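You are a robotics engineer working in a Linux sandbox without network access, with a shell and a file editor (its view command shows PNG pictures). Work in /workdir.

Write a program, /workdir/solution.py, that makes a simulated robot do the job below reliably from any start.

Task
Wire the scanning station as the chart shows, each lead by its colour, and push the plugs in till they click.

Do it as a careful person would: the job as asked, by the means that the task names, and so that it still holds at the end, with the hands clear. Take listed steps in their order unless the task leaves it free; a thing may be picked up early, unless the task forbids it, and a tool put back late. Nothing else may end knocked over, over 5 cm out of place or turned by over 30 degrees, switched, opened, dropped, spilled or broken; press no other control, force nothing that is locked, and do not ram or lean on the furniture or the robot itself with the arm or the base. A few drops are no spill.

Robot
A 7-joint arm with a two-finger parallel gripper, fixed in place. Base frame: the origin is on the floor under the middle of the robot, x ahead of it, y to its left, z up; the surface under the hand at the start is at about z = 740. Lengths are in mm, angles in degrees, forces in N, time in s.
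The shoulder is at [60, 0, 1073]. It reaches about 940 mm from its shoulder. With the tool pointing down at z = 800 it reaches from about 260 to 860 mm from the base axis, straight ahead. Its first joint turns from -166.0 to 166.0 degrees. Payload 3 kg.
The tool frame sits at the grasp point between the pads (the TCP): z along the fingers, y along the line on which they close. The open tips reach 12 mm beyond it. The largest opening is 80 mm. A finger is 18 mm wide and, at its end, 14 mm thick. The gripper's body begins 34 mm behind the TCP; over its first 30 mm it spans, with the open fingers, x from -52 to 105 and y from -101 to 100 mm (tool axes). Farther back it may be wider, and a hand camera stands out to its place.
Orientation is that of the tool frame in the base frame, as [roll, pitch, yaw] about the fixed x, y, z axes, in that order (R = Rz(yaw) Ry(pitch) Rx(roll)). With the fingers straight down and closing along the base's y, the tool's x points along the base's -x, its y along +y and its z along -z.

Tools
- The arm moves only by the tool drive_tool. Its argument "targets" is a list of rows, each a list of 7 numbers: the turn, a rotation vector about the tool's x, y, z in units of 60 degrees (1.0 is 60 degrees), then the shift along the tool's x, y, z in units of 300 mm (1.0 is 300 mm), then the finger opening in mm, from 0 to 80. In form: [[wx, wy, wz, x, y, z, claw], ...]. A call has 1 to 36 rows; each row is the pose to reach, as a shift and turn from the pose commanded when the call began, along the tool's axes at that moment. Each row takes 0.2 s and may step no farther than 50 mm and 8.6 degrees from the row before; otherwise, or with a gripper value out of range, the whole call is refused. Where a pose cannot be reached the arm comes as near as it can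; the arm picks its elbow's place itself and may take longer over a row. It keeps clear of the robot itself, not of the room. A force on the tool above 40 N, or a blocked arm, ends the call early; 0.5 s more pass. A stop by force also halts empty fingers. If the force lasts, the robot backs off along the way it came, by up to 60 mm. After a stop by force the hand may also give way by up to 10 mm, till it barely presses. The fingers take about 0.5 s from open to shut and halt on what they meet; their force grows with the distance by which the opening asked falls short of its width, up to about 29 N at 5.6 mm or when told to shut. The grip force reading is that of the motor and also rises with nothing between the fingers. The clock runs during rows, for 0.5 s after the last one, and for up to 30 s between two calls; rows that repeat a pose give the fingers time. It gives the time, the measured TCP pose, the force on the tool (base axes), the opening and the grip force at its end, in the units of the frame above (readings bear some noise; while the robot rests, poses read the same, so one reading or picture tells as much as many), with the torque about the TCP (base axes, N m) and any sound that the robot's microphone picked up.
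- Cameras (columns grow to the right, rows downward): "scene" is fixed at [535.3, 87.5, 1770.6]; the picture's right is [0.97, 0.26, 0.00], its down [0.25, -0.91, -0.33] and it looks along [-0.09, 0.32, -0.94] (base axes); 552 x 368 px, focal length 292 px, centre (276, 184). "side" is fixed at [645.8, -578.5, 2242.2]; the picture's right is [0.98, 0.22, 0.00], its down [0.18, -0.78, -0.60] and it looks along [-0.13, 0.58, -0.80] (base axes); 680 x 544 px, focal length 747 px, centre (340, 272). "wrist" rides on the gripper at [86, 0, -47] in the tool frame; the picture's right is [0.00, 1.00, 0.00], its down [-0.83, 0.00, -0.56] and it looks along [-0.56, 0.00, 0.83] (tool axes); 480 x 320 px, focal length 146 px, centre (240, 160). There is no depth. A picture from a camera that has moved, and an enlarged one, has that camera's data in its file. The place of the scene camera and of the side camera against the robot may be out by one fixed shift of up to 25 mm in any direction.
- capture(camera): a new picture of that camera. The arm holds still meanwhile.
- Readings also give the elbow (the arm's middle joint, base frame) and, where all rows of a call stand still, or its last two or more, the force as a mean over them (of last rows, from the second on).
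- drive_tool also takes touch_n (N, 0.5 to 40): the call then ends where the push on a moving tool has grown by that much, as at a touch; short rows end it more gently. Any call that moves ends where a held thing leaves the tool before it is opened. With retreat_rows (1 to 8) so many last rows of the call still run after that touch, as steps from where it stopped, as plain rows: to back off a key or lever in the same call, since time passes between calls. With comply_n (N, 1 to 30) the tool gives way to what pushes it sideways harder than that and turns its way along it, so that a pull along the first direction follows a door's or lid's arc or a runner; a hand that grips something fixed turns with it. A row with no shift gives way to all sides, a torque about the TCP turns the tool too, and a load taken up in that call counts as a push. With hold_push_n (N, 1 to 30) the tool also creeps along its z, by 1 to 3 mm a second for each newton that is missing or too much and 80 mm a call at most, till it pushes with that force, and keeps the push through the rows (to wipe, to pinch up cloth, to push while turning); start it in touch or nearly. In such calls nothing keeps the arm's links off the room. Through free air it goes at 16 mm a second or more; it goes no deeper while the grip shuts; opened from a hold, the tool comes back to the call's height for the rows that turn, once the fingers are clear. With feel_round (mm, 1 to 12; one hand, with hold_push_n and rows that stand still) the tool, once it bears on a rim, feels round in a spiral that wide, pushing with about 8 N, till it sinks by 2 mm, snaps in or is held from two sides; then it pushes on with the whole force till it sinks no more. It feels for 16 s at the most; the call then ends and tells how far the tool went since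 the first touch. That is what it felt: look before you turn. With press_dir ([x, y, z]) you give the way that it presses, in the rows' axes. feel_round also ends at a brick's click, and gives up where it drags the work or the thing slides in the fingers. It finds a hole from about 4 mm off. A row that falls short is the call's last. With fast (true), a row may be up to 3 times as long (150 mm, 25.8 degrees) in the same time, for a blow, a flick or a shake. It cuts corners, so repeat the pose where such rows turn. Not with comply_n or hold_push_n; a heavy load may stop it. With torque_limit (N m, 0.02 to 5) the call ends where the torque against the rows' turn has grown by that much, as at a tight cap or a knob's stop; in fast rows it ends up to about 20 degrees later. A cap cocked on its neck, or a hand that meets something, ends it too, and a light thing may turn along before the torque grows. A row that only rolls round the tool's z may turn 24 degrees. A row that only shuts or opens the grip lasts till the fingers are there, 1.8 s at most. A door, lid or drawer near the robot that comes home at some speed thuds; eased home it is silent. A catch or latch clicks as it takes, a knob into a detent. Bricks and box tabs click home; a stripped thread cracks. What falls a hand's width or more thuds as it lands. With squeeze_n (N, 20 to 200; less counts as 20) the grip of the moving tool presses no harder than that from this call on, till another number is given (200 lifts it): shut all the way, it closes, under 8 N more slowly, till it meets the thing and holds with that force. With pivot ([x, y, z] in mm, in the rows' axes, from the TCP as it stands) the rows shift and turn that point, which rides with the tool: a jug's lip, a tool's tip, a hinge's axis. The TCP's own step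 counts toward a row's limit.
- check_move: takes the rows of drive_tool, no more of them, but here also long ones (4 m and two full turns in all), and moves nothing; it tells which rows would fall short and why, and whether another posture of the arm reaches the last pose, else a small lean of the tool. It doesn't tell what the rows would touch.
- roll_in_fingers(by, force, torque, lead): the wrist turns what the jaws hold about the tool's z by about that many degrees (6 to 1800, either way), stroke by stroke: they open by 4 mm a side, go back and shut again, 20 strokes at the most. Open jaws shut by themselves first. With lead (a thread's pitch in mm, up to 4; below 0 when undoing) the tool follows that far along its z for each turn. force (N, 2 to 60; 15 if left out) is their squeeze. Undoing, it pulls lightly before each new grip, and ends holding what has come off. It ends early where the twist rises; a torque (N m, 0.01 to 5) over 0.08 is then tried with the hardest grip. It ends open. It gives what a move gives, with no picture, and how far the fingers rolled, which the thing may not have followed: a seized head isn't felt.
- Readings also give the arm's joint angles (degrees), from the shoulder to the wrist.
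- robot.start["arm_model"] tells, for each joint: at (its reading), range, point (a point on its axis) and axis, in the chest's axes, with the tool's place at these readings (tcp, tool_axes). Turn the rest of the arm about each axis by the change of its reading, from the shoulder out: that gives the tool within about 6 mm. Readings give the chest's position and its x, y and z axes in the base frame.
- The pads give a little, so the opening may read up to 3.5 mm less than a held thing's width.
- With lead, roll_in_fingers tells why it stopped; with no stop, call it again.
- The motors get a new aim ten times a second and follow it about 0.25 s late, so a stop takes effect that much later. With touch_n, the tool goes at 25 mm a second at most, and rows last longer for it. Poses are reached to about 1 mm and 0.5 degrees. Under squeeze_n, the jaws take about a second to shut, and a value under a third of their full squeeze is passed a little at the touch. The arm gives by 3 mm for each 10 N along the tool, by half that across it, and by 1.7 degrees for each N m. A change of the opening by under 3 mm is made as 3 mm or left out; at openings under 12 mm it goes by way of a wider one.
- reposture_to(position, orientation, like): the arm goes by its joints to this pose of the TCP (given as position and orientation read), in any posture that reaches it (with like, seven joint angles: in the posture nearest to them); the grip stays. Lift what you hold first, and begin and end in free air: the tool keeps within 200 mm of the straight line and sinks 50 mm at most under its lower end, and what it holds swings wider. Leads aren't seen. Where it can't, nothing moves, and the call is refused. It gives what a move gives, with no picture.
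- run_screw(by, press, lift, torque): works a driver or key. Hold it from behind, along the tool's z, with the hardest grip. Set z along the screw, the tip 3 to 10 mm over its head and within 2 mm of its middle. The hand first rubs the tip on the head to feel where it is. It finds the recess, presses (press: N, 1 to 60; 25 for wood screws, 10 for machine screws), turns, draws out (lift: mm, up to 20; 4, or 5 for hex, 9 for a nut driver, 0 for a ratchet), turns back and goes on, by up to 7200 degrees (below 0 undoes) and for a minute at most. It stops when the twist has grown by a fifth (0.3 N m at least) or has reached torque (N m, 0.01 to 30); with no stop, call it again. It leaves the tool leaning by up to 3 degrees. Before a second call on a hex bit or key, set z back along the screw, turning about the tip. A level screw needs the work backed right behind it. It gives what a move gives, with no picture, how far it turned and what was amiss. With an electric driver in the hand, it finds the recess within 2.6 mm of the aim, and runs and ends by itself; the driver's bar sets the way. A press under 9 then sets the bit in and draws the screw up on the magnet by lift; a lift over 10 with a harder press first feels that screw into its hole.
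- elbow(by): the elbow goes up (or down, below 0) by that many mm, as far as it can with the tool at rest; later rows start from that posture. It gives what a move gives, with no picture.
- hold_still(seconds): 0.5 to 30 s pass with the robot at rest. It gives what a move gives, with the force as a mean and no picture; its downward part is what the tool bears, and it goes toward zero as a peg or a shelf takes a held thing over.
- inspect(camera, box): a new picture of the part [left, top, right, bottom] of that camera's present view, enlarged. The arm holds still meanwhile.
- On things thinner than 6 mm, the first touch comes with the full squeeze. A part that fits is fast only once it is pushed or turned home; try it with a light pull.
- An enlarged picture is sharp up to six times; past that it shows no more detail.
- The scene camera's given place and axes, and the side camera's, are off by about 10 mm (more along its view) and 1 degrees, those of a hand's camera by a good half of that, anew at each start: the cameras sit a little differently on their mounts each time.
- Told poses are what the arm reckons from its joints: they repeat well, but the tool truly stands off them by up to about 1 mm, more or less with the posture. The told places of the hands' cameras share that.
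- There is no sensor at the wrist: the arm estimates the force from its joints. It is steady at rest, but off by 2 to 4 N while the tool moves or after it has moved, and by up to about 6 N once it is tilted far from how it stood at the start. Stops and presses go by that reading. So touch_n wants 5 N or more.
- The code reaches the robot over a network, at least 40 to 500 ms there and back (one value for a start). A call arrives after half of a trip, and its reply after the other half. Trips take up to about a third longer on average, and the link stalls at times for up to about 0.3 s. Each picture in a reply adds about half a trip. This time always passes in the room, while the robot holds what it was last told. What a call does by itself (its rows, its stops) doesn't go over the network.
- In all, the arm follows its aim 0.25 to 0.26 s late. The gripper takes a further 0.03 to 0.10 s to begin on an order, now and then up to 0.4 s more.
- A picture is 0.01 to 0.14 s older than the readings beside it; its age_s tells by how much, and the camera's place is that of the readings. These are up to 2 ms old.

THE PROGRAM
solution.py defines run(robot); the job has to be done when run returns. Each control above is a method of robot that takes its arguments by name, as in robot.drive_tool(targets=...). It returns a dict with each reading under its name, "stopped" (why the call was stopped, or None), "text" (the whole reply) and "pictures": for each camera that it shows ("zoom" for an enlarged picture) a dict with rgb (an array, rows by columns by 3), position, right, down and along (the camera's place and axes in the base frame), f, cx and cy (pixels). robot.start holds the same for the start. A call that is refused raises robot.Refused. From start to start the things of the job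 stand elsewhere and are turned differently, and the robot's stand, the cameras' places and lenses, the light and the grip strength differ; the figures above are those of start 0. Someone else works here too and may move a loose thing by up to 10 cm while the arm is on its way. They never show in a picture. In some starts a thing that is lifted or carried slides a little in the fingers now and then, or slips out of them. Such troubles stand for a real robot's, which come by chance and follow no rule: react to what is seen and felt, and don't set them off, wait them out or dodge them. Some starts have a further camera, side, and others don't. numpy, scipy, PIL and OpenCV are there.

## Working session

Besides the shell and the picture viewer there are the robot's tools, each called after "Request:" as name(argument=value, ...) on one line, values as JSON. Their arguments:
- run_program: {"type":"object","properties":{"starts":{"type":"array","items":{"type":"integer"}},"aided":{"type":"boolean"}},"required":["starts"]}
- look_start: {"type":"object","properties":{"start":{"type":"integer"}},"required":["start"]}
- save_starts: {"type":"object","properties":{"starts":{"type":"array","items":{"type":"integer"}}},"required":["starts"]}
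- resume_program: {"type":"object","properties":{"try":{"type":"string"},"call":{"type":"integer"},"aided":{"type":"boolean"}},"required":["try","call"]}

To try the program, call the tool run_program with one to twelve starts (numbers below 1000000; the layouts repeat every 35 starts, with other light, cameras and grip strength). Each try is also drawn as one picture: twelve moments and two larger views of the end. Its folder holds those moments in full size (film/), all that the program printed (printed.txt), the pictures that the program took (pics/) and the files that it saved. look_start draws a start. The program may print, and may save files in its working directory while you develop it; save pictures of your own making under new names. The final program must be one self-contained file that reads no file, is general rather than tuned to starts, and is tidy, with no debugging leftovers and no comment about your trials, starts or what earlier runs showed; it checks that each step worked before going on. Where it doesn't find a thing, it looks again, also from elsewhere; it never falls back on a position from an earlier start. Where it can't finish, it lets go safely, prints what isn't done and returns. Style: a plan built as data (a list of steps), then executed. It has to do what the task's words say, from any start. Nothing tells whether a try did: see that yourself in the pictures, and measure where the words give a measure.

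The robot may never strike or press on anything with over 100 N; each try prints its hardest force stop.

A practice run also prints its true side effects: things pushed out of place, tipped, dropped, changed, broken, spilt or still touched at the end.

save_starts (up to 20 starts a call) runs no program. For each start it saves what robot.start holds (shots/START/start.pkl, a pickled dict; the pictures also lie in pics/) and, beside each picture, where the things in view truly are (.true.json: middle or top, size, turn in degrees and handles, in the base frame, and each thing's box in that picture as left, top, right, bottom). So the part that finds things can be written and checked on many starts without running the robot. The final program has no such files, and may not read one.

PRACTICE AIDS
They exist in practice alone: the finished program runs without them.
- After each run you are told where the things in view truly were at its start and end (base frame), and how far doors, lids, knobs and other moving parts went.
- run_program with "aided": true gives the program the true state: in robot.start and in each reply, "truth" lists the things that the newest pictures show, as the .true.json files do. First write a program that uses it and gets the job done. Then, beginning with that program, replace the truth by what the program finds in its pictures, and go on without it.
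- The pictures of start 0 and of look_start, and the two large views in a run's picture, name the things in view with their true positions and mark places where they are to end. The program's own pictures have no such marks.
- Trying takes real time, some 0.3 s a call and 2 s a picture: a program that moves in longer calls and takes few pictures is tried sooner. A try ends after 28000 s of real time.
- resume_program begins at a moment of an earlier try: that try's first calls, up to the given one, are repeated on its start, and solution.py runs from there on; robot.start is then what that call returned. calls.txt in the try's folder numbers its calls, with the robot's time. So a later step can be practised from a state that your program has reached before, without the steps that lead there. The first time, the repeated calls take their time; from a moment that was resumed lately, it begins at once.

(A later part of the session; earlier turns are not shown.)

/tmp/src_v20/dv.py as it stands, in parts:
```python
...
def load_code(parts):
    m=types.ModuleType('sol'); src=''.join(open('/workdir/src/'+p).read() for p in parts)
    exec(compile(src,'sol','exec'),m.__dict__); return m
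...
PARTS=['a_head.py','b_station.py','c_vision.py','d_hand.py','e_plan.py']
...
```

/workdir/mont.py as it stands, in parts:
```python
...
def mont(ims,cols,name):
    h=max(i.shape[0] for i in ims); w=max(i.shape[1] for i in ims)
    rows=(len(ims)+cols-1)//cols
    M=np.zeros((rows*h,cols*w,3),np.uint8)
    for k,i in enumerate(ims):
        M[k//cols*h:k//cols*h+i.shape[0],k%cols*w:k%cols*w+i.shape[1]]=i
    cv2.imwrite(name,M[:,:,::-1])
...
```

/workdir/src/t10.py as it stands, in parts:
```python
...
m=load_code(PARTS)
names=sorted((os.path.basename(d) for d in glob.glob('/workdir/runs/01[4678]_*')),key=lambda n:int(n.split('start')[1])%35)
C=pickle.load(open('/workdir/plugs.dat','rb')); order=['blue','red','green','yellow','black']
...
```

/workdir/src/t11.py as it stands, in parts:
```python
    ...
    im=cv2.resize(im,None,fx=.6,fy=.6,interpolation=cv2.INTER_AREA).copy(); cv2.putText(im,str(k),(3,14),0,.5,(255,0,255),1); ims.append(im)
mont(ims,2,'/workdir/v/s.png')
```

Request:
run_program(starts=[106,114,117,120,125,127,130,135,137,109,124,126], aided=true)

```text
start 106: the program ran to its end; ended at 898 s after 502 calls; force stops 0; side effects: none; picture: runs/025_start106/film.png
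truly, at the start (base frame, mm): red lead middle [349.0, 365.0, 743.0]; red plug middle [365.0, 485.0, 746.0], turned -25.0 degrees; red plug middle [430.0, 455.0, 746.0], turned -25.0 degrees; black lead middle [676.0, 65.0, 743.0]; black plug middle [776.0, 133.0, 746.0], turned -74.0 degrees; black plug middle [796.0, 63.0, 746.0], turned -74.0 degrees; green lead middle [516.0, 256.0, 744.0]; green plug middle [541.0, 374.0, 746.0], turned -28.0 degrees; green plug middle [605.0, 340.0, 746.0], turned -28.0 degrees; yellow lead middle [591.0, 155.0, 745.0]; yellow plug middle [662.0, 253.0, 748.0], turned -52.0 degrees; yellow plug middle [704.0, 205.0, 747.0], turned -53.0 degrees; blue lead middle [211.0, 541.0, 743.0]; blue plug middle [299.0, 625.0, 747.0], turned -63.0 degrees; blue plug middle [331.0, 561.0, 747.0], turned -63.0 degrees
truly, at the end (base frame, mm): red lead middle [372.0, 471.0, 760.0]; red plug middle [416.0, 586.0, 782.0], turned -45.0 degrees; red plug middle [478.0, 524.0, 782.0], turned -45.0 degrees; black lead middle [457.0, 386.0, 761.0]; black plug middle [517.0, 486.0, 782.0], turned -45.0 degrees; black plug middle [570.0, 432.0, 783.0], turned -45.0 degrees; green lead middle [415.0, 445.0, 762.0]; green plug middle [370.0, 632.0, 782.0], turned -44.0 degrees; green plug middle [606.0, 396.0, 782.0], turned -45.0 degrees; yellow lead middle [674.0, 182.0, 756.0]; yellow plug middle [645.0, 360.0, 782.0], turned -44.0 degrees; yellow plug middle [847.0, 157.0, 782.0], turned -46.0 degrees; blue lead middle [647.0, 196.0, 760.0]; blue plug middle [681.0, 323.0, 782.0], turned -45.0 degrees; blue plug middle [760.0, 244.0, 782.0], turned -45.0 degrees
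All ten plugs are home.

start 114: the program ran to its end; ended at 1130 s after 559 calls; force stops 0; side effects: none; picture: runs/025_start114/film.png
truly, at the start (base frame, mm): red lead middle [229.0, 479.0, 747.0]; red plug middle [315.0, 558.0, 746.0], turned 137.0 degrees; red plug middle [312.0, 429.0, 746.0], turned 53.0 degrees; black lead middle [610.0, 63.0, 744.0]; black plug middle [702.0, 137.0, 746.0], turned -72.0 degrees; black plug middle [733.0, 69.0, 746.0], turned -69.0 degrees; green lead middle [366.0, 315.0, 743.0]; green plug middle [376.0, 427.0, 746.0], turned -29.0 degrees; green plug middle [479.0, 405.0, 746.0], turned -39.0 degrees; yellow lead middle [519.0, 139.0, 744.0]; yellow plug middle [551.0, 256.0, 747.0], turned -28.0 degrees; yellow plug middle [614.0, 222.0, 747.0], turned -30.0 degrees; blue lead middle [174.0, 558.0, 743.0]; blue plug middle [228.0, 668.0, 747.0], turned -43.0 degrees; blue plug middle [280.0, 619.0, 747.0], turned -43.0 degrees
truly, at the end (base frame, mm): red lead middle [357.0, 518.0, 770.0]; red plug middle [381.0, 621.0, 782.0], turned 135.0 degrees; red plug middle [443.0, 559.0, 783.0], turned 135.0 degrees; black lead middle [422.0, 421.0, 761.0]; black plug middle [481.0, 521.0, 782.0], turned -45.0 degrees; black plug middle [534.0, 468.0, 783.0], turned -45.0 degrees; green lead middle [375.0, 478.0, 756.0]; green plug middle [335.0, 667.0, 782.0], turned -45.0 degrees; green plug middle [571.0, 431.0, 782.0], turned -45.0 degrees; yellow lead middle [639.0, 217.0, 756.0]; yellow plug middle [609.0, 396.0, 782.0], turned -45.0 degrees; yellow plug middle [812.0, 193.0, 782.0], turned -45.0 degrees; blue lead middle [612.0, 231.0, 760.0]; blue plug middle [646.0, 359.0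, 782.0], turned -45.0 degrees; blue plug middle [725.0, 280.0, 782.0], turned -45.0 degrees
All ten plugs are home.

start 117: the program ran to its end; ended at 967 s after 528 calls; force stops 1, the hardest at 40 N; side effects: none; picture: runs/025_start117/film.png
truly, at the start (base frame, mm): red lead middle [365.0, 398.0, 744.0]; red plug middle [403.0, 512.0, 746.0], turned -36.0 degrees; red plug middle [462.0, 470.0, 746.0], turned -36.0 degrees; black lead middle [619.0, 167.0, 745.0]; black plug middle [682.0, 276.0, 746.0], turned -56.0 degrees; black plug middle [722.0, 217.0, 746.0], turned -56.0 degrees; green lead middle [399.0, 296.0, 743.0]; green plug middle [469.0, 396.0, 747.0], turned -53.0 degrees; green plug middle [513.0, 338.0, 746.0], turned -53.0 degrees; yellow lead middle [496.0, 155.0, 742.0]; yellow plug middle [544.0, 269.0, 747.0], turned -40.0 degrees; yellow plug middle [599.0, 223.0, 747.0], turned -40.0 degrees; blue lead middle [124.0, 486.0, 741.0]; blue plug middle [209.0, 573.0, 747.0], turned -62.0 degrees; blue plug middle [244.0, 510.0, 747.0], turned -62.0 degrees
truly, at the end (base frame, mm): red lead middle [337.0, 506.0, 760.0]; red plug middle [381.0, 621.0, 782.0], turned -45.0 degrees; red plug middle [443.0, 559.0, 782.0], turned -45.0 degrees; black lead middle [431.0, 410.0, 761.0]; black plug middle [481.0, 521.0, 782.0], turned -45.0 degrees; black plug middle [534.0, 468.0, 782.0], turned -45.0 degrees; green lead middle [379.0, 480.0, 763.0]; green plug middle [335.0, 667.0, 782.0], turned -44.0 degrees; green plug middle [570.0, 431.0, 783.0], turned -46.0 degrees; yellow lead middle [638.0, 218.0, 756.0]; yellow plug middle [609.0, 396.0, 782.0], turned -45.0 degrees; yellow plug middle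 [812.0, 193.0, 782.0], turned -45.0 degrees; blue lead middle [612.0, 231.0, 760.0]; blue plug middle [646.0, 359.0, 782.0], turned -45.0 degrees; blue plug middle [725.0, 280.0, 782.0], turned -45.0 degrees
Trying again: the fingers did not close on the yellow plug alone.
All ten plugs are home.

start 120: the program ran to its end; ended at 901 s after 501 calls; force stops 0; side effects: none; picture: runs/025_start120/film.png
truly, at the start (base frame, mm): red lead middle [197.0, 519.0, 743.0]; red plug middle [294.0, 591.0, 746.0], turned -71.0 degrees; red plug middle [318.0, 523.0, 746.0], turned -71.0 degrees; black lead middle [556.0, 92.0, 742.0]; black plug middle [627.0, 190.0, 746.0], turned -53.0 degrees; black plug middle [670.0, 132.0, 746.0], turned -53.0 degrees; green lead middle [450.0, 308.0, 743.0]; green plug middle [457.0, 430.0, 746.0], turned -21.0 degrees; green plug middle [531.0, 403.0, 747.0], turned -25.0 degrees; yellow lead middle [504.0, 274.0, 744.0]; yellow plug middle [590.0, 363.0, 747.0], turned -62.0 degrees; yellow plug middle [624.0, 299.0, 747.0], turned -61.0 degrees; blue lead middle [114.0, 615.0, 743.0]; blue plug middle [153.0, 730.0, 747.0], turned -36.0 degrees; blue plug middle [212.0, 688.0, 747.0], turned -36.0 degrees
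truly, at the end (base frame, mm): red lead middle [269.0, 575.0, 759.0]; red plug middle [310.0, 692.0, 782.0], turned -45.0 degrees; red plug middle [372.0, 630.0, 782.0], turned -45.0 degrees; black lead middle [351.0, 492.0, 761.0]; black plug middle [411.0, 592.0, 782.0], turned -45.0 degrees; black plug middle [464.0, 539.0, 782.0], turned -45.0 degrees; green lead middle [317.0, 549.0, 761.0]; green plug middle [264.0, 738.0, 782.0], turned -45.0 degrees; green plug middle [500.0, 502.0, 782.0], turned -46.0 degrees; yellow lead middle [567.0, 289.0, 756.0]; yellow plug middle [539.0, 466.0, 782.0], turned -45.0 degrees; yellow plug middle [741.0, 263.0, 782.0], turned -45.0 degrees; blue lead middle [542.0, 302.0, 760.0]; blue plug middle [575.0, 429.0, 782.0], turned -45.0 degrees; blue plug middle [655.0, 350.0, 782.0], turned -45.0 degrees
All ten plugs are home.

start 125: the program ran to its end; ended at 867 s after 502 calls; force stops 0; side effects: none; picture: runs/025_start125/film.png
truly, at the start (base frame, mm): red lead middle [235.0, 508.0, 743.0]; red plug middle [324.0, 589.0, 746.0], turned -65.0 degrees; red plug middle [354.0, 524.0, 746.0], turned -65.0 degrees; black lead middle [671.0, 118.0, 743.0]; black plug middle [761.0, 199.0, 746.0], turned -65.0 degrees; black plug middle [791.0, 133.0, 746.0], turned -65.0 degrees; green lead middle [356.0, 329.0, 744.0]; green plug middle [437.0, 424.0, 746.0], turned -58.0 degrees; green plug middle [465.0, 360.0, 746.0], turned -51.0 degrees; yellow lead middle [484.0, 235.0, 744.0]; yellow plug middle [589.0, 302.0, 747.0], turned -71.0 degrees; yellow plug middle [607.0, 233.0, 747.0], turned -76.0 degrees; blue lead middle [141.0, 604.0, 743.0]; blue plug middle [194.0, 714.0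, 747.0], turned -43.0 degrees; blue plug middle [247.0, 665.0, 747.0], turned -43.0 degrees
truly, at the end (base frame, mm): red lead middle [303.0, 541.0, 759.0]; red plug middle [346.0, 657.0, 782.0], turned -45.0 degrees; red plug middle [408.0, 594.0, 782.0], turned -45.0 degrees; black lead middle [386.0, 457.0, 761.0]; black plug middle [446.0, 556.0, 782.0], turned -45.0 degrees; black plug middle [499.0, 503.0, 782.0], turned -45.0 degrees; green lead middle [344.0, 515.0, 762.0]; green plug middle [300.0, 702.0, 782.0], turned -45.0 degrees; green plug middle [536.0, 466.0, 782.0], turned -45.0 degrees; yellow lead middle [605.0, 251.0, 756.0]; yellow plug middle [574.0, 431.0, 782.0], turned -45.0 degrees; yellow plug middle [777.0, 228.0, 782.0], turned -45.0 degrees; blue lead middle [577.0, 266.0, 760.0]; blue plug middle [610.0, 394.0, 782.0], turned -45.0 degrees; blue plug middle [690.0, 315.0, 782.0], turned -45.0 degrees
All ten plugs are home.

start 127: the program ran to its end; ended at 865 s after 502 calls; force stops 0; side effects: none; picture: runs/025_start127/film.png
truly, at the start (base frame, mm): red lead middle [297.0, 504.0, 743.0]; red plug middle [368.0, 602.0, 746.0], turned -53.0 degrees; red plug middle [411.0, 544.0, 746.0], turned -53.0 degrees; black lead middle [640.0, 231.0, 743.0]; black plug middle [698.0, 337.0, 746.0], turned -46.0 degrees; black plug middle [748.0, 285.0, 746.0], turned -46.0 degrees; green lead middle [443.0, 367.0, 744.0]; green plug middle [456.0, 489.0, 746.0], turned -23.0 degrees; green plug middle [523.0, 460.0, 746.0], turned -26.0 degrees; yellow lead middle [452.0, 334.0, 743.0]; yellow plug middle [551.0, 407.0, 748.0], turned -67.0 degrees; yellow plug middle [579.0, 341.0, 747.0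], turned -72.0 degrees; blue lead middle [191.0, 596.0, 743.0]; blue plug middle [272.0, 687.0, 747.0], turned -59.0 degrees; blue plug middle [310.0, 626.0, 747.0], turned -59.0 degrees
truly, at the end (base frame, mm): red lead middle [341.0, 574.0, 758.0]; red plug middle [381.0, 692.0, 782.0], turned -45.0 degrees; red plug middle [443.0, 630.0, 781.0], turned -45.0 degrees; black lead middle [421.0, 493.0, 761.0]; black plug middle [481.0, 592.0, 782.0], turned -45.0 degrees; black plug middle [534.0, 538.0, 783.0], turned -45.0 degrees; green lead middle [379.0, 551.0, 761.0]; green plug middle [335.0, 737.0, 782.0], turned -44.0 degrees; green plug middle [571.0, 502.0, 782.0], turned -45.0 degrees; yellow lead middle [638.0, 289.0, 756.0]; yellow plug middle [609.0, 466.0, 782.0], turned -45.0 degrees; yellow plug middle [812.0, 263.0, 782.0], turned -45.0 degrees; blue lead middle [613.0, 301.0, 760.0]; blue plug middle [646.0, 430.0, 782.0], turned -45.0 degrees; blue plug middle [725.0, 350.0, 782.0], turned -45.0 degrees
All ten plugs are home.

start 130: the program ran to its end; ended at 1030 s after 581 calls; force stops 0; side effects: none; picture: runs/025_start130/film.png
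truly, at the start (base frame, mm): red lead middle [298.0, 462.0, 743.0]; red plug middle [290.0, 583.0, 746.0], turned -14.0 degrees; red plug middle [360.0, 566.0, 746.0], turned -14.0 degrees; black lead middle [558.0, 193.0, 744.0]; black plug middle [657.0, 264.0, 746.0], turned -72.0 degrees; black plug middle [678.0, 196.0, 746.0], turned -71.0 degrees; green lead middle [384.0, 305.0, 744.0]; green plug middle [422.0, 423.0, 746.0], turned -34.0 degrees; green plug middle [482.0, 378.0, 746.0], turned -36.0 degrees; yellow lead middle [489.0, 217.0, 744.0]; yellow plug middle [522.0, 337.0, 748.0], turned -32.0 degrees; yellow plug middle [583.0, 295.0, 748.0], turned -31.0 degrees; blue lead middle [176.0, 560.0, 743.0]; blue plug middle [187.0, 681.0, 747.0], turned -22.0 degrees; blue plug middle [253.0, 654.0, 747.0], turned -22.0 degrees
truly, at the end (base frame, mm): red lead middle [265.0, 579.0, 759.0]; red plug middle [310.0, 692.0, 782.0], turned -45.0 degrees; red plug middle [372.0, 630.0, 782.0], turned -45.0 degrees; black lead middle [350.0, 493.0, 761.0]; black plug middle [411.0, 591.0, 782.0], turned -45.0 degrees; black plug middle [464.0, 539.0, 782.0], turned -45.0 degrees; green lead middle [308.0, 551.0, 762.0]; green plug middle [264.0, 738.0, 782.0], turned -45.0 degrees; green plug middle [500.0, 502.0, 782.0], turned -47.0 degrees; yellow lead middle [569.0, 287.0, 756.0]; yellow plug middle [539.0, 466.0, 782.0], turned -45.0 degrees; yellow plug middle [741.0, 263.0, 782.0], turned -45.0 degrees; blue lead middle [542.0, 302.0, 760.0]; blue plug middle [575.0, 429.0, 782.0], turned -45.0 degrees; blue plug middle [654.0, 350.0, 782.0], turned -45.0 degrees
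All ten plugs are home.

start 135: the program ran to its end; ended at 1008 s after 555 calls; force stops 0; side effects: none; picture: runs/025_start135/film.png
truly, at the start (base frame, mm): red lead middle [178.0, 550.0, 744.0]; red plug middle [267.0, 632.0, 747.0], turned -65.0 degrees; red plug middle [297.0, 566.0, 746.0], turned -65.0 degrees; black lead middle [552.0, 228.0, 744.0]; black plug middle [643.0, 308.0, 746.0], turned -67.0 degrees; black plug middle [672.0, 242.0, 746.0], turned -67.0 degrees; green lead middle [307.0, 460.0, 743.0]; green plug middle [392.0, 546.0, 746.0], turned -62.0 degrees; green plug middle [426.0, 482.0, 746.0], turned -62.0 degrees; yellow lead middle [430.0, 288.0, 743.0]; yellow plug middle [467.0, 409.0, 747.0], turned -33.0 degrees; yellow plug middle [532.0, 358.0, 747.0], turned -38.0 degrees; blue lead middle [142.0, 624.0, 744.0]; blue plug middle [161.0, 745.0, 747.0], turned -26.0 degrees; blue plug middle [225.0, 713.0, 747.0], turned -25.0 degrees
truly, at the end (base frame, mm): red lead middle [226.0, 617.0, 759.0]; red plug middle [275.0, 727.0, 782.0], turned -45.0 degrees; red plug middle [337.0, 665.0, 783.0], turned -45.0 degrees; black lead middle [315.0, 528.0, 761.0]; black plug middle [375.0, 627.0, 782.0], turned -45.0 degrees; black plug middle [428.0, 574.0, 783.0], turned -45.0 degrees; green lead middle [273.0, 586.0, 763.0]; green plug middle [229.0, 773.0, 782.0], turned -44.0 degrees; green plug middle [465.0, 537.0, 782.0], turned -46.0 degrees; yellow lead middle [532.0, 324.0, 756.0]; yellow plug middle [503.0, 501.0, 782.0], turned -45.0 degrees; yellow plug middle [706.0, 299.0, 782.0], turned -45.0 degrees; blue lead middle [507.0, 337.0, 760.0]; blue plug middle [540.0, 465.0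, 782.0], turned -45.0 degrees; blue plug middle [619.0, 386.0, 782.0], turned -45.0 degrees
All ten plugs are home.

start 137: the program ran to its end; ended at 857 s after 427 calls; force stops 0; side effects: none; picture: runs/025_start137/film.png
truly, at the start (base frame, mm): red lead middle [294.0, 369.0, 740.0]; red plug middle [336.0, 482.0, 746.0], turned -38.0 degrees; red plug middle [393.0, 438.0, 746.0], turned -38.0 degrees; black lead middle [672.0, 195.0, 745.0]; black plug middle [733.0, 297.0, 746.0], turned -44.0 degrees; black plug middle [771.0, 257.0, 746.0], turned -42.0 degrees; green lead middle [392.0, 338.0, 743.0]; green plug middle [475.0, 450.0, 746.0], turned -52.0 degrees; green plug middle [519.0, 393.0, 746.0], turned -52.0 degrees; yellow lead middle [572.0, 221.0, 743.0]; yellow plug middle [572.0, 344.0, 747.0], turned -17.0 degrees; yellow plug middle [641.0, 323.0, 747.0], turned -16.0 degrees; blue lead middle [169.0, 633.0, 743.0]; blue plug middle [274.0, 695.0, 747.0], turned -77.0 degrees; blue plug middle [290.0, 625.0, 747.0], turned -77.0 degrees
truly, at the end (base frame, mm): red lead middle [330.0, 583.0, 760.0]; red plug middle [381.0, 692.0, 782.0], turned -45.0 degrees; red plug middle [443.0, 630.0, 782.0], turned -45.0 degrees; black lead middle [421.0, 493.0, 760.0]; black plug middle [481.0, 592.0, 782.0], turned -45.0 degrees; black plug middle [534.0, 539.0, 782.0], turned -45.0 degrees; green lead middle [373.0, 542.0, 760.0]; green plug middle [335.0, 738.0, 782.0], turned -44.0 degrees; green plug middle [571.0, 502.0, 782.0], turned -46.0 degrees; yellow lead middle [638.0, 289.0, 756.0]; yellow plug middle [609.0, 466.0, 782.0], turned -45.0 degrees; yellow plug middle [812.0, 263.0, 782.0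], turned -45.0 degrees; blue lead middle [613.0, 302.0, 760.0]; blue plug middle [646.0, 429.0, 782.0], turned -45.0 degrees; blue plug middle [725.0, 350.0, 782.0], turned -45.0 degrees
All ten plugs are home.

start 109: the program ran to its end; ended at 902 s after 504 calls; force stops 0; side effects: none; picture: runs/025_start109/film.png
truly, at the start (base frame, mm): red lead middle [319.0, 475.0, 743.0]; red plug middle [387.0, 575.0, 746.0], turned -52.0 degrees; red plug middle [432.0, 518.0, 746.0], turned -52.0 degrees; black lead middle [606.0, 138.0, 743.0]; black plug middle [673.0, 239.0, 746.0], turned -51.0 degrees; black plug middle [718.0, 183.0, 746.0], turned -51.0 degrees; green lead middle [405.0, 304.0, 744.0]; green plug middle [432.0, 422.0, 746.0], turned -29.0 degrees; green plug middle [494.0, 387.0, 746.0], turned -29.0 degrees; yellow lead middle [450.0, 231.0, 743.0]; yellow plug middle [516.0, 334.0, 748.0], turned -50.0 degrees; yellow plug middle [563.0, 280.0, 747.0], turned -49.0 degrees; blue lead middle [167.0, 609.0, 743.0]; blue plug middle [190.0, 729.0, 747.0], turned -28.0 degrees; blue plug middle [254.0, 695.0, 747.0], turned -28.0 degrees
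truly, at the end (base frame, mm): red lead middle [264.0, 579.0, 759.0]; red plug middle [310.0, 692.0, 782.0], turned -45.0 degrees; red plug middle [372.0, 630.0, 782.0], turned -45.0 degrees; black lead middle [351.0, 492.0, 761.0]; black plug middle [410.0, 591.0, 782.0], turned -45.0 degrees; black plug middle [464.0, 539.0, 782.0], turned -45.0 degrees; green lead middle [309.0, 551.0, 762.0]; green plug middle [264.0, 738.0, 782.0], turned -45.0 degrees; green plug middle [500.0, 502.0, 782.0], turned -46.0 degrees; yellow lead middle [568.0, 288.0, 756.0]; yellow plug middle [539.0, 466.0, 782.0], turned -45.0 degrees; yellow plug middle [741.0, 263.0, 782.0], turned -45.0 degrees; blue lead middle [541.0, 302.0, 761.0]; blue plug middle [575.0, 429.0, 783.0], turned -45.0 degrees; blue plug middle [654.0, 350.0, 782.0], turned -45.0 degrees
All ten plugs are home.

start 124: the program ran to its end; ended at 969 s after 506 calls; force stops 0; side effects: none; picture: runs/025_start124/film.png
truly, at the start (base frame, mm): red lead middle [414.0, 373.0, 743.0]; red plug middle [473.0, 478.0, 746.0], turned -47.0 degrees; red plug middle [522.0, 426.0, 746.0], turned -47.0 degrees; black lead middle [676.0, 56.0, 744.0]; black plug middle [745.0, 157.0, 746.0], turned -49.0 degrees; black plug middle [786.0, 99.0, 746.0], turned -54.0 degrees; green lead middle [527.0, 215.0, 744.0]; green plug middle [559.0, 329.0, 746.0], turned -29.0 degrees; green plug middle [621.0, 294.0, 746.0], turned -32.0 degrees; yellow lead middle [583.0, 128.0, 743.0]; yellow plug middle [644.0, 238.0, 748.0], turned -47.0 degrees; yellow plug middle [691.0, 182.0, 747.0], turned -45.0 degrees; blue lead middle [211.0, 544.0, 743.0]; blue plug middle [279.0, 645.0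, 747.0], turned -51.0 degrees; blue plug middle [324.0, 590.0, 747.0], turned -51.0 degrees
truly, at the end (base frame, mm): red lead middle [369.0, 475.0, 759.0]; red plug middle [416.0, 586.0, 782.0], turned -45.0 degrees; red plug middle [478.0, 524.0, 782.0], turned -45.0 degrees; black lead middle [456.0, 387.0, 761.0]; black plug middle [517.0, 486.0, 782.0], turned -45.0 degrees; black plug middle [570.0, 432.0, 783.0], turned -45.0 degrees; green lead middle [415.0, 445.0, 762.0]; green plug middle [370.0, 632.0, 782.0], turned -45.0 degrees; green plug middle [606.0, 396.0, 782.0], turned -46.0 degrees; yellow lead middle [674.0, 182.0, 756.0]; yellow plug middle [645.0, 360.0, 782.0], turned -45.0 degrees; yellow plug middle [847.0, 157.0, 782.0], turned -45.0 degrees; blue lead middle [646.0, 197.0, 760.0]; blue plug middle [681.0, 323.0, 782.0], turned -45.0 degrees; blue plug middle [760.0, 244.0, 782.0], turned -45.0 degrees
All ten plugs are home.

start 126: the program ran to its end; ended at 1044 s after 609 calls; force stops 0; side effects: none; picture: runs/025_start126/film.png
truly, at the start (base frame, mm): red lead middle [266.0, 442.0, 744.0]; red plug middle [292.0, 561.0, 746.0], turned -30.0 degrees; red plug middle [355.0, 524.0, 747.0], turned -27.0 degrees; black lead middle [534.0, 182.0, 744.0]; black plug middle [628.0, 260.0, 747.0], turned -67.0 degrees; black plug middle [654.0, 189.0, 746.0], turned -69.0 degrees; green lead middle [302.0, 432.0, 743.0]; green plug middle [409.0, 490.0, 746.0], turned -78.0 degrees; green plug middle [423.0, 419.0, 746.0], turned -78.0 degrees; yellow lead middle [491.0, 247.0, 744.0]; yellow plug middle [506.0, 369.0, 747.0], turned -23.0 degrees; yellow plug middle [572.0, 341.0, 747.0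], turned -22.0 degrees; blue lead middle [132.0, 492.0, 742.0]; blue plug middle [131.0, 614.0, 747.0], turned -17.0 degrees; blue plug middle [200.0, 593.0, 747.0], turned -17.0 degrees
truly, at the end (base frame, mm): red lead middle [262.0, 581.0, 760.0]; red plug middle [310.0, 692.0, 782.0], turned -45.0 degrees; red plug middle [372.0, 630.0, 783.0], turned -45.0 degrees; black lead middle [351.0, 492.0, 761.0]; black plug middle [410.0, 592.0, 782.0], turned -45.0 degrees; black plug middle [464.0, 539.0, 782.0], turned -45.0 degrees; green lead middle [309.0, 551.0, 762.0]; green plug middle [264.0, 738.0, 782.0], turned -44.0 degrees; green plug middle [500.0, 502.0, 782.0], turned -46.0 degrees; yellow lead middle [567.0, 289.0, 757.0]; yellow plug middle [539.0, 466.0, 782.0], turned -45.0 degrees; yellow plug middle [741.0, 263.0, 782.0], turned -45.0 degrees; blue lead middle [541.0, 302.0, 760.0]; blue plug middle [575.0, 430.0, 782.0], turned -45.0 degrees; blue plug middle [654.0, 350.0, 782.0], turned -45.0 degrees
All ten plugs are home.
```

```bash
cd /workdir; cp -r src /tmp/src_v25; ./lg.sh 025_start{106,114,117,120,125,127,130,135,137,109,124,126} | grep -v "pair \|UNHOOK\|move \|\] == " | cut -c1-170
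```

```text
#### 025_start106
  end [501|896] se
#### 025_start114
   [0|0] row 0.71 [582.0, 443.0, 0.0] 44.03299497447709
  end [558|1128] s
#### 025_start117
   [88|143]   stop: stopped in row 1: the force on the tool passed its limit at 40 N (the readings are from af [0.1, 0.9, 4.4] 17.8 [-145.1, -168.6, 15.3]
   [88|143]   heard thud
   [89|145] SETBACK the fingers did not close on the yellow plug alone gap 29.5
  end [527|965] se
#### 025_start120
   [19|23] station 24 [511.6, 513.6, 741.0] 45.11 [7.56, -2.52, -5.98, 0.07, -0.49, -0.57]
   [19|23] station 25 [511.6, 513.4, 740.9] 45.11 [7.64, -2.43, -5.86, 0.12, -0.52, -0.56]
   [106|167] seen q=0.69 black [-146.2, -313.5, 6.2] hd=21 pitch=-0.3 roll=-0.9 side=0  TRUE [-145.4, -313.9, 5.1] hd=21 tilt=90
   [167|267] review q [0.52, 0.52] held [-2.3, 0.0, 8.4] -0.5 at [-60.0, 179.7, 76.9]  TRUE [-60.9, 179.1, 76.1] hd=-0 tilt=91
   [214|340] seen q=0.67 yellow [-76.3, -230.6, 5.6] hd=-16 pitch=-0.5 roll=0.8 side=0  TRUE [-77.3, -230.8, 6.1] hd=-15 tilt=90
   [239|381] seen q=0.74 yellow [-51.0, -166.6, 7.3] hd=18 pitch=0.4 roll=-1.4 side=0  TRUE [-51.0, -166.8, 6.1] hd=19 tilt=90
   [462|845] seen q=0.72 black [-215.2, -57.9, 6.7] hd=-79 pitch=0.1 roll=0.7 side=0  TRUE [-215.6, -58.4, 5.1] hd=-80 tilt=90
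   [488|891] seated supply TWO True q=0.64 [-0.2, -0.1, 0.4]  TRUE [-14.3, 126.7, 41.1] hd=-0 tilt=89
  end [500|900] se
#### 025_start125
   [81|119] seen q=0.72 black [-71.3, -416.2, 7.1] hd=-20 pitch=-0.2 roll=0.5 side=0  TRUE [-72.1, -417.2, 5.8] hd=-20 tilt=90
  end [501|866] se
#### 025_start127
   [81|124] seen q=0.70 black [-43.1, -278.8, 6.0] hd=-1 pitch=-0.4 roll=-1.8 side=0  TRUE [-43.5, -278.6, 4.4] hd=-1 tilt=90
  end [501|864] se
#### 025_start130
   [0|0] row 0.69 [508.0, 506.0, 0.0] 44.086593051722026
   [3|5] row 0.67 [502.0, 503.0, 0.0] 44.8219818008527
   [568|1020] seated supply TWO True q=0.64 [-0.5, 0.1, 0.0]  TRUE [-15.2, 127.6, 42.9] hd=-0 tilt=89
  end [580|1028] s
#### 025_start135
   [70|108]   stop: stopped in row 5: the force on the tool changed by as much as was asked; the commanded pos [-0.3, -2.0, 1.9] 15.1 [-140.6, 455.2, 19.1]
   [542|997] seated supply TWO True q=0.64 [0.0, -0.1, -0.8]  TRUE [-14.5, 126.3, 42.2] hd=-0 tilt=91
  end [554|1006] s
#### 025_start137
   [402|814]   feel:  None [3.3, 0.3, -0.3]
   [405|836]   stop: stopped in row 2: the force on the tool changed by as much as was asked; the commanded pos [-4.2, -6.3, 5.5] 25.3 [-7.3, 52.9, 66.8]
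  end [426|856] se
#### 025_start109
   [273|455] review q [0.47, 0.48] held [-3.1, -0.0, 7.3] -0.1 at [-58.5, 333.0, 77.8]  TRUE [-59.7, 333.2, 78.4] hd=-0 tilt=91
   [489|892] seated supply TWO True q=0.62 [-0.1, -0.2, -0.2]  TRUE [-16.4, 128.2, 42.4] hd=-0 tilt=89
   [493|894] seated computer POWER True q=0.62 [0.2, -0.0, -0.6]  TRUE [-15.1, 53.2, 42.4] hd=-0 tilt=89
  end [503|901] se
#### 025_start124
   [0|0] row 0.66 [610.0, 407.0, 0.0] 44.8062807441282
   [199|352]   stop: stopped in row 5: the force on the tool changed by as much as was asked; the commanded pos [-1.0, -0.5, 2.7] 15.4 [-151.3, -61.0, 14.5]
   [491|956] seated supply TWO True q=0.63 [-0.3, -0.1, -0.0]  TRUE [-14.4, 128.9, 41.1] hd=0 tilt=90
   [495|959] seated computer POWER True q=0.63 [0.1, -0.2, -0.1]  TRUE [-15.1, 53.3, 42.1] hd=0 tilt=89
  end [505|968] se
#### 025_start126
  end [608|1043] s
```

View /workdir/runs/025_start126/film.png

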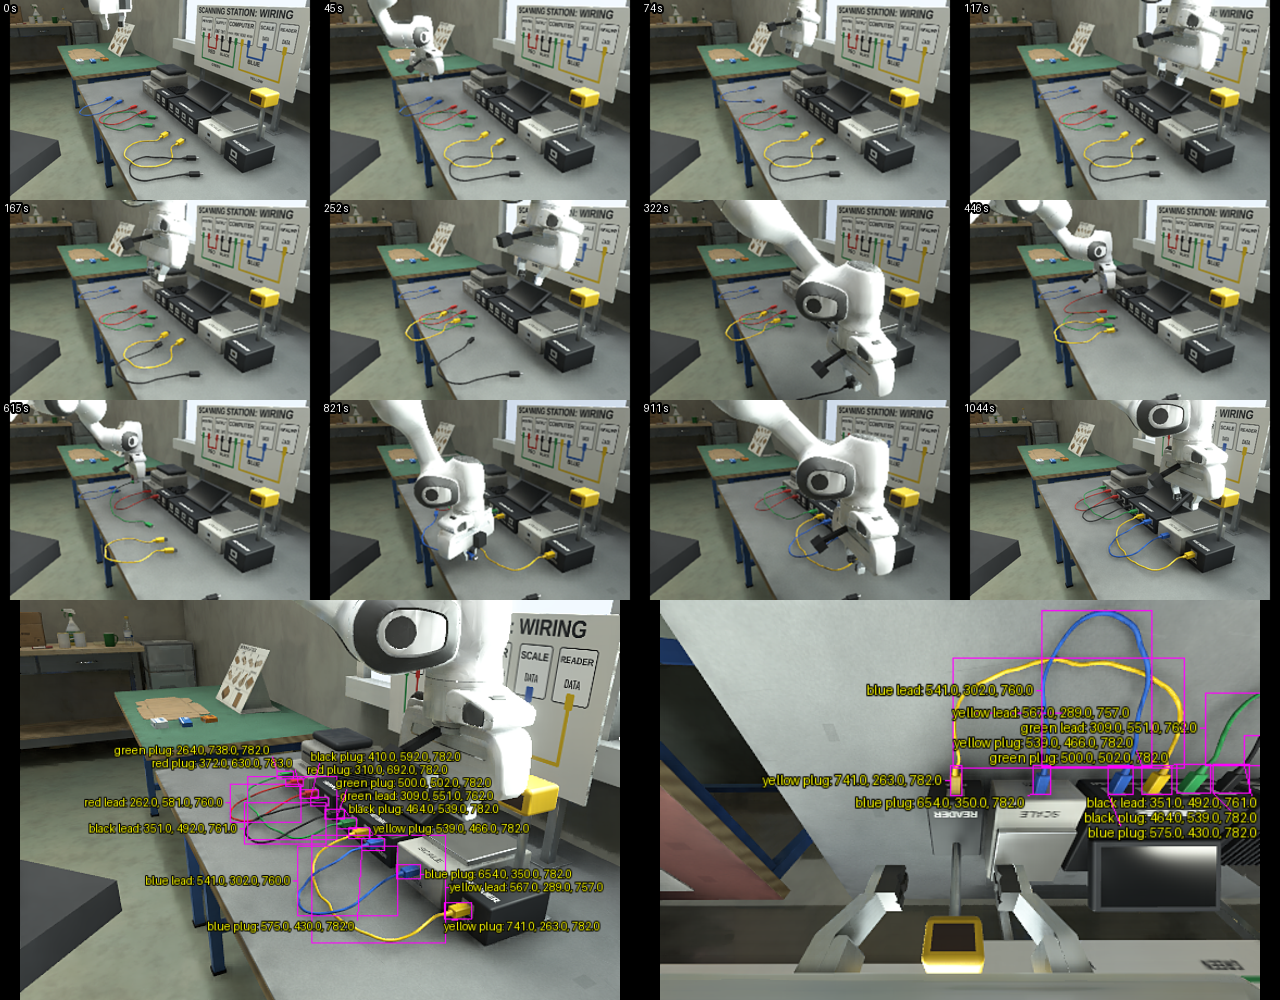

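```bash
cd /workdir; ls runs/016_start36/film | head -3; cd src; python - <<'E'
from dv import *
m=load_code(PARTS)
names={int(os.path.basename(d).split('start')[1])%35:os.path.basename(d) for d in glob.glob('/workdir/runs/01[4678]_*')}
ims=[]
for k in sorted(names):
    f=sorted(glob.glob(f'/workdir/runs/{names[k]}/film/*'))[0]
    im=cv2.imread(f)[:,:,::-1]; h,w=im.shape[:2]
    im=cv2.resize(im[:int(h*.8),int(w*.45):],(260,240),interpolation=cv2.INTER_AREA).copy(); cv2.putText(im,str(k),(3,14),0,.5,(255,0,255),1); ims.append(im)
mont(ims,7,'/workdir/v/s.png')
E
```

```text
00_0s.png
01_5s.png
02_5s.png
```

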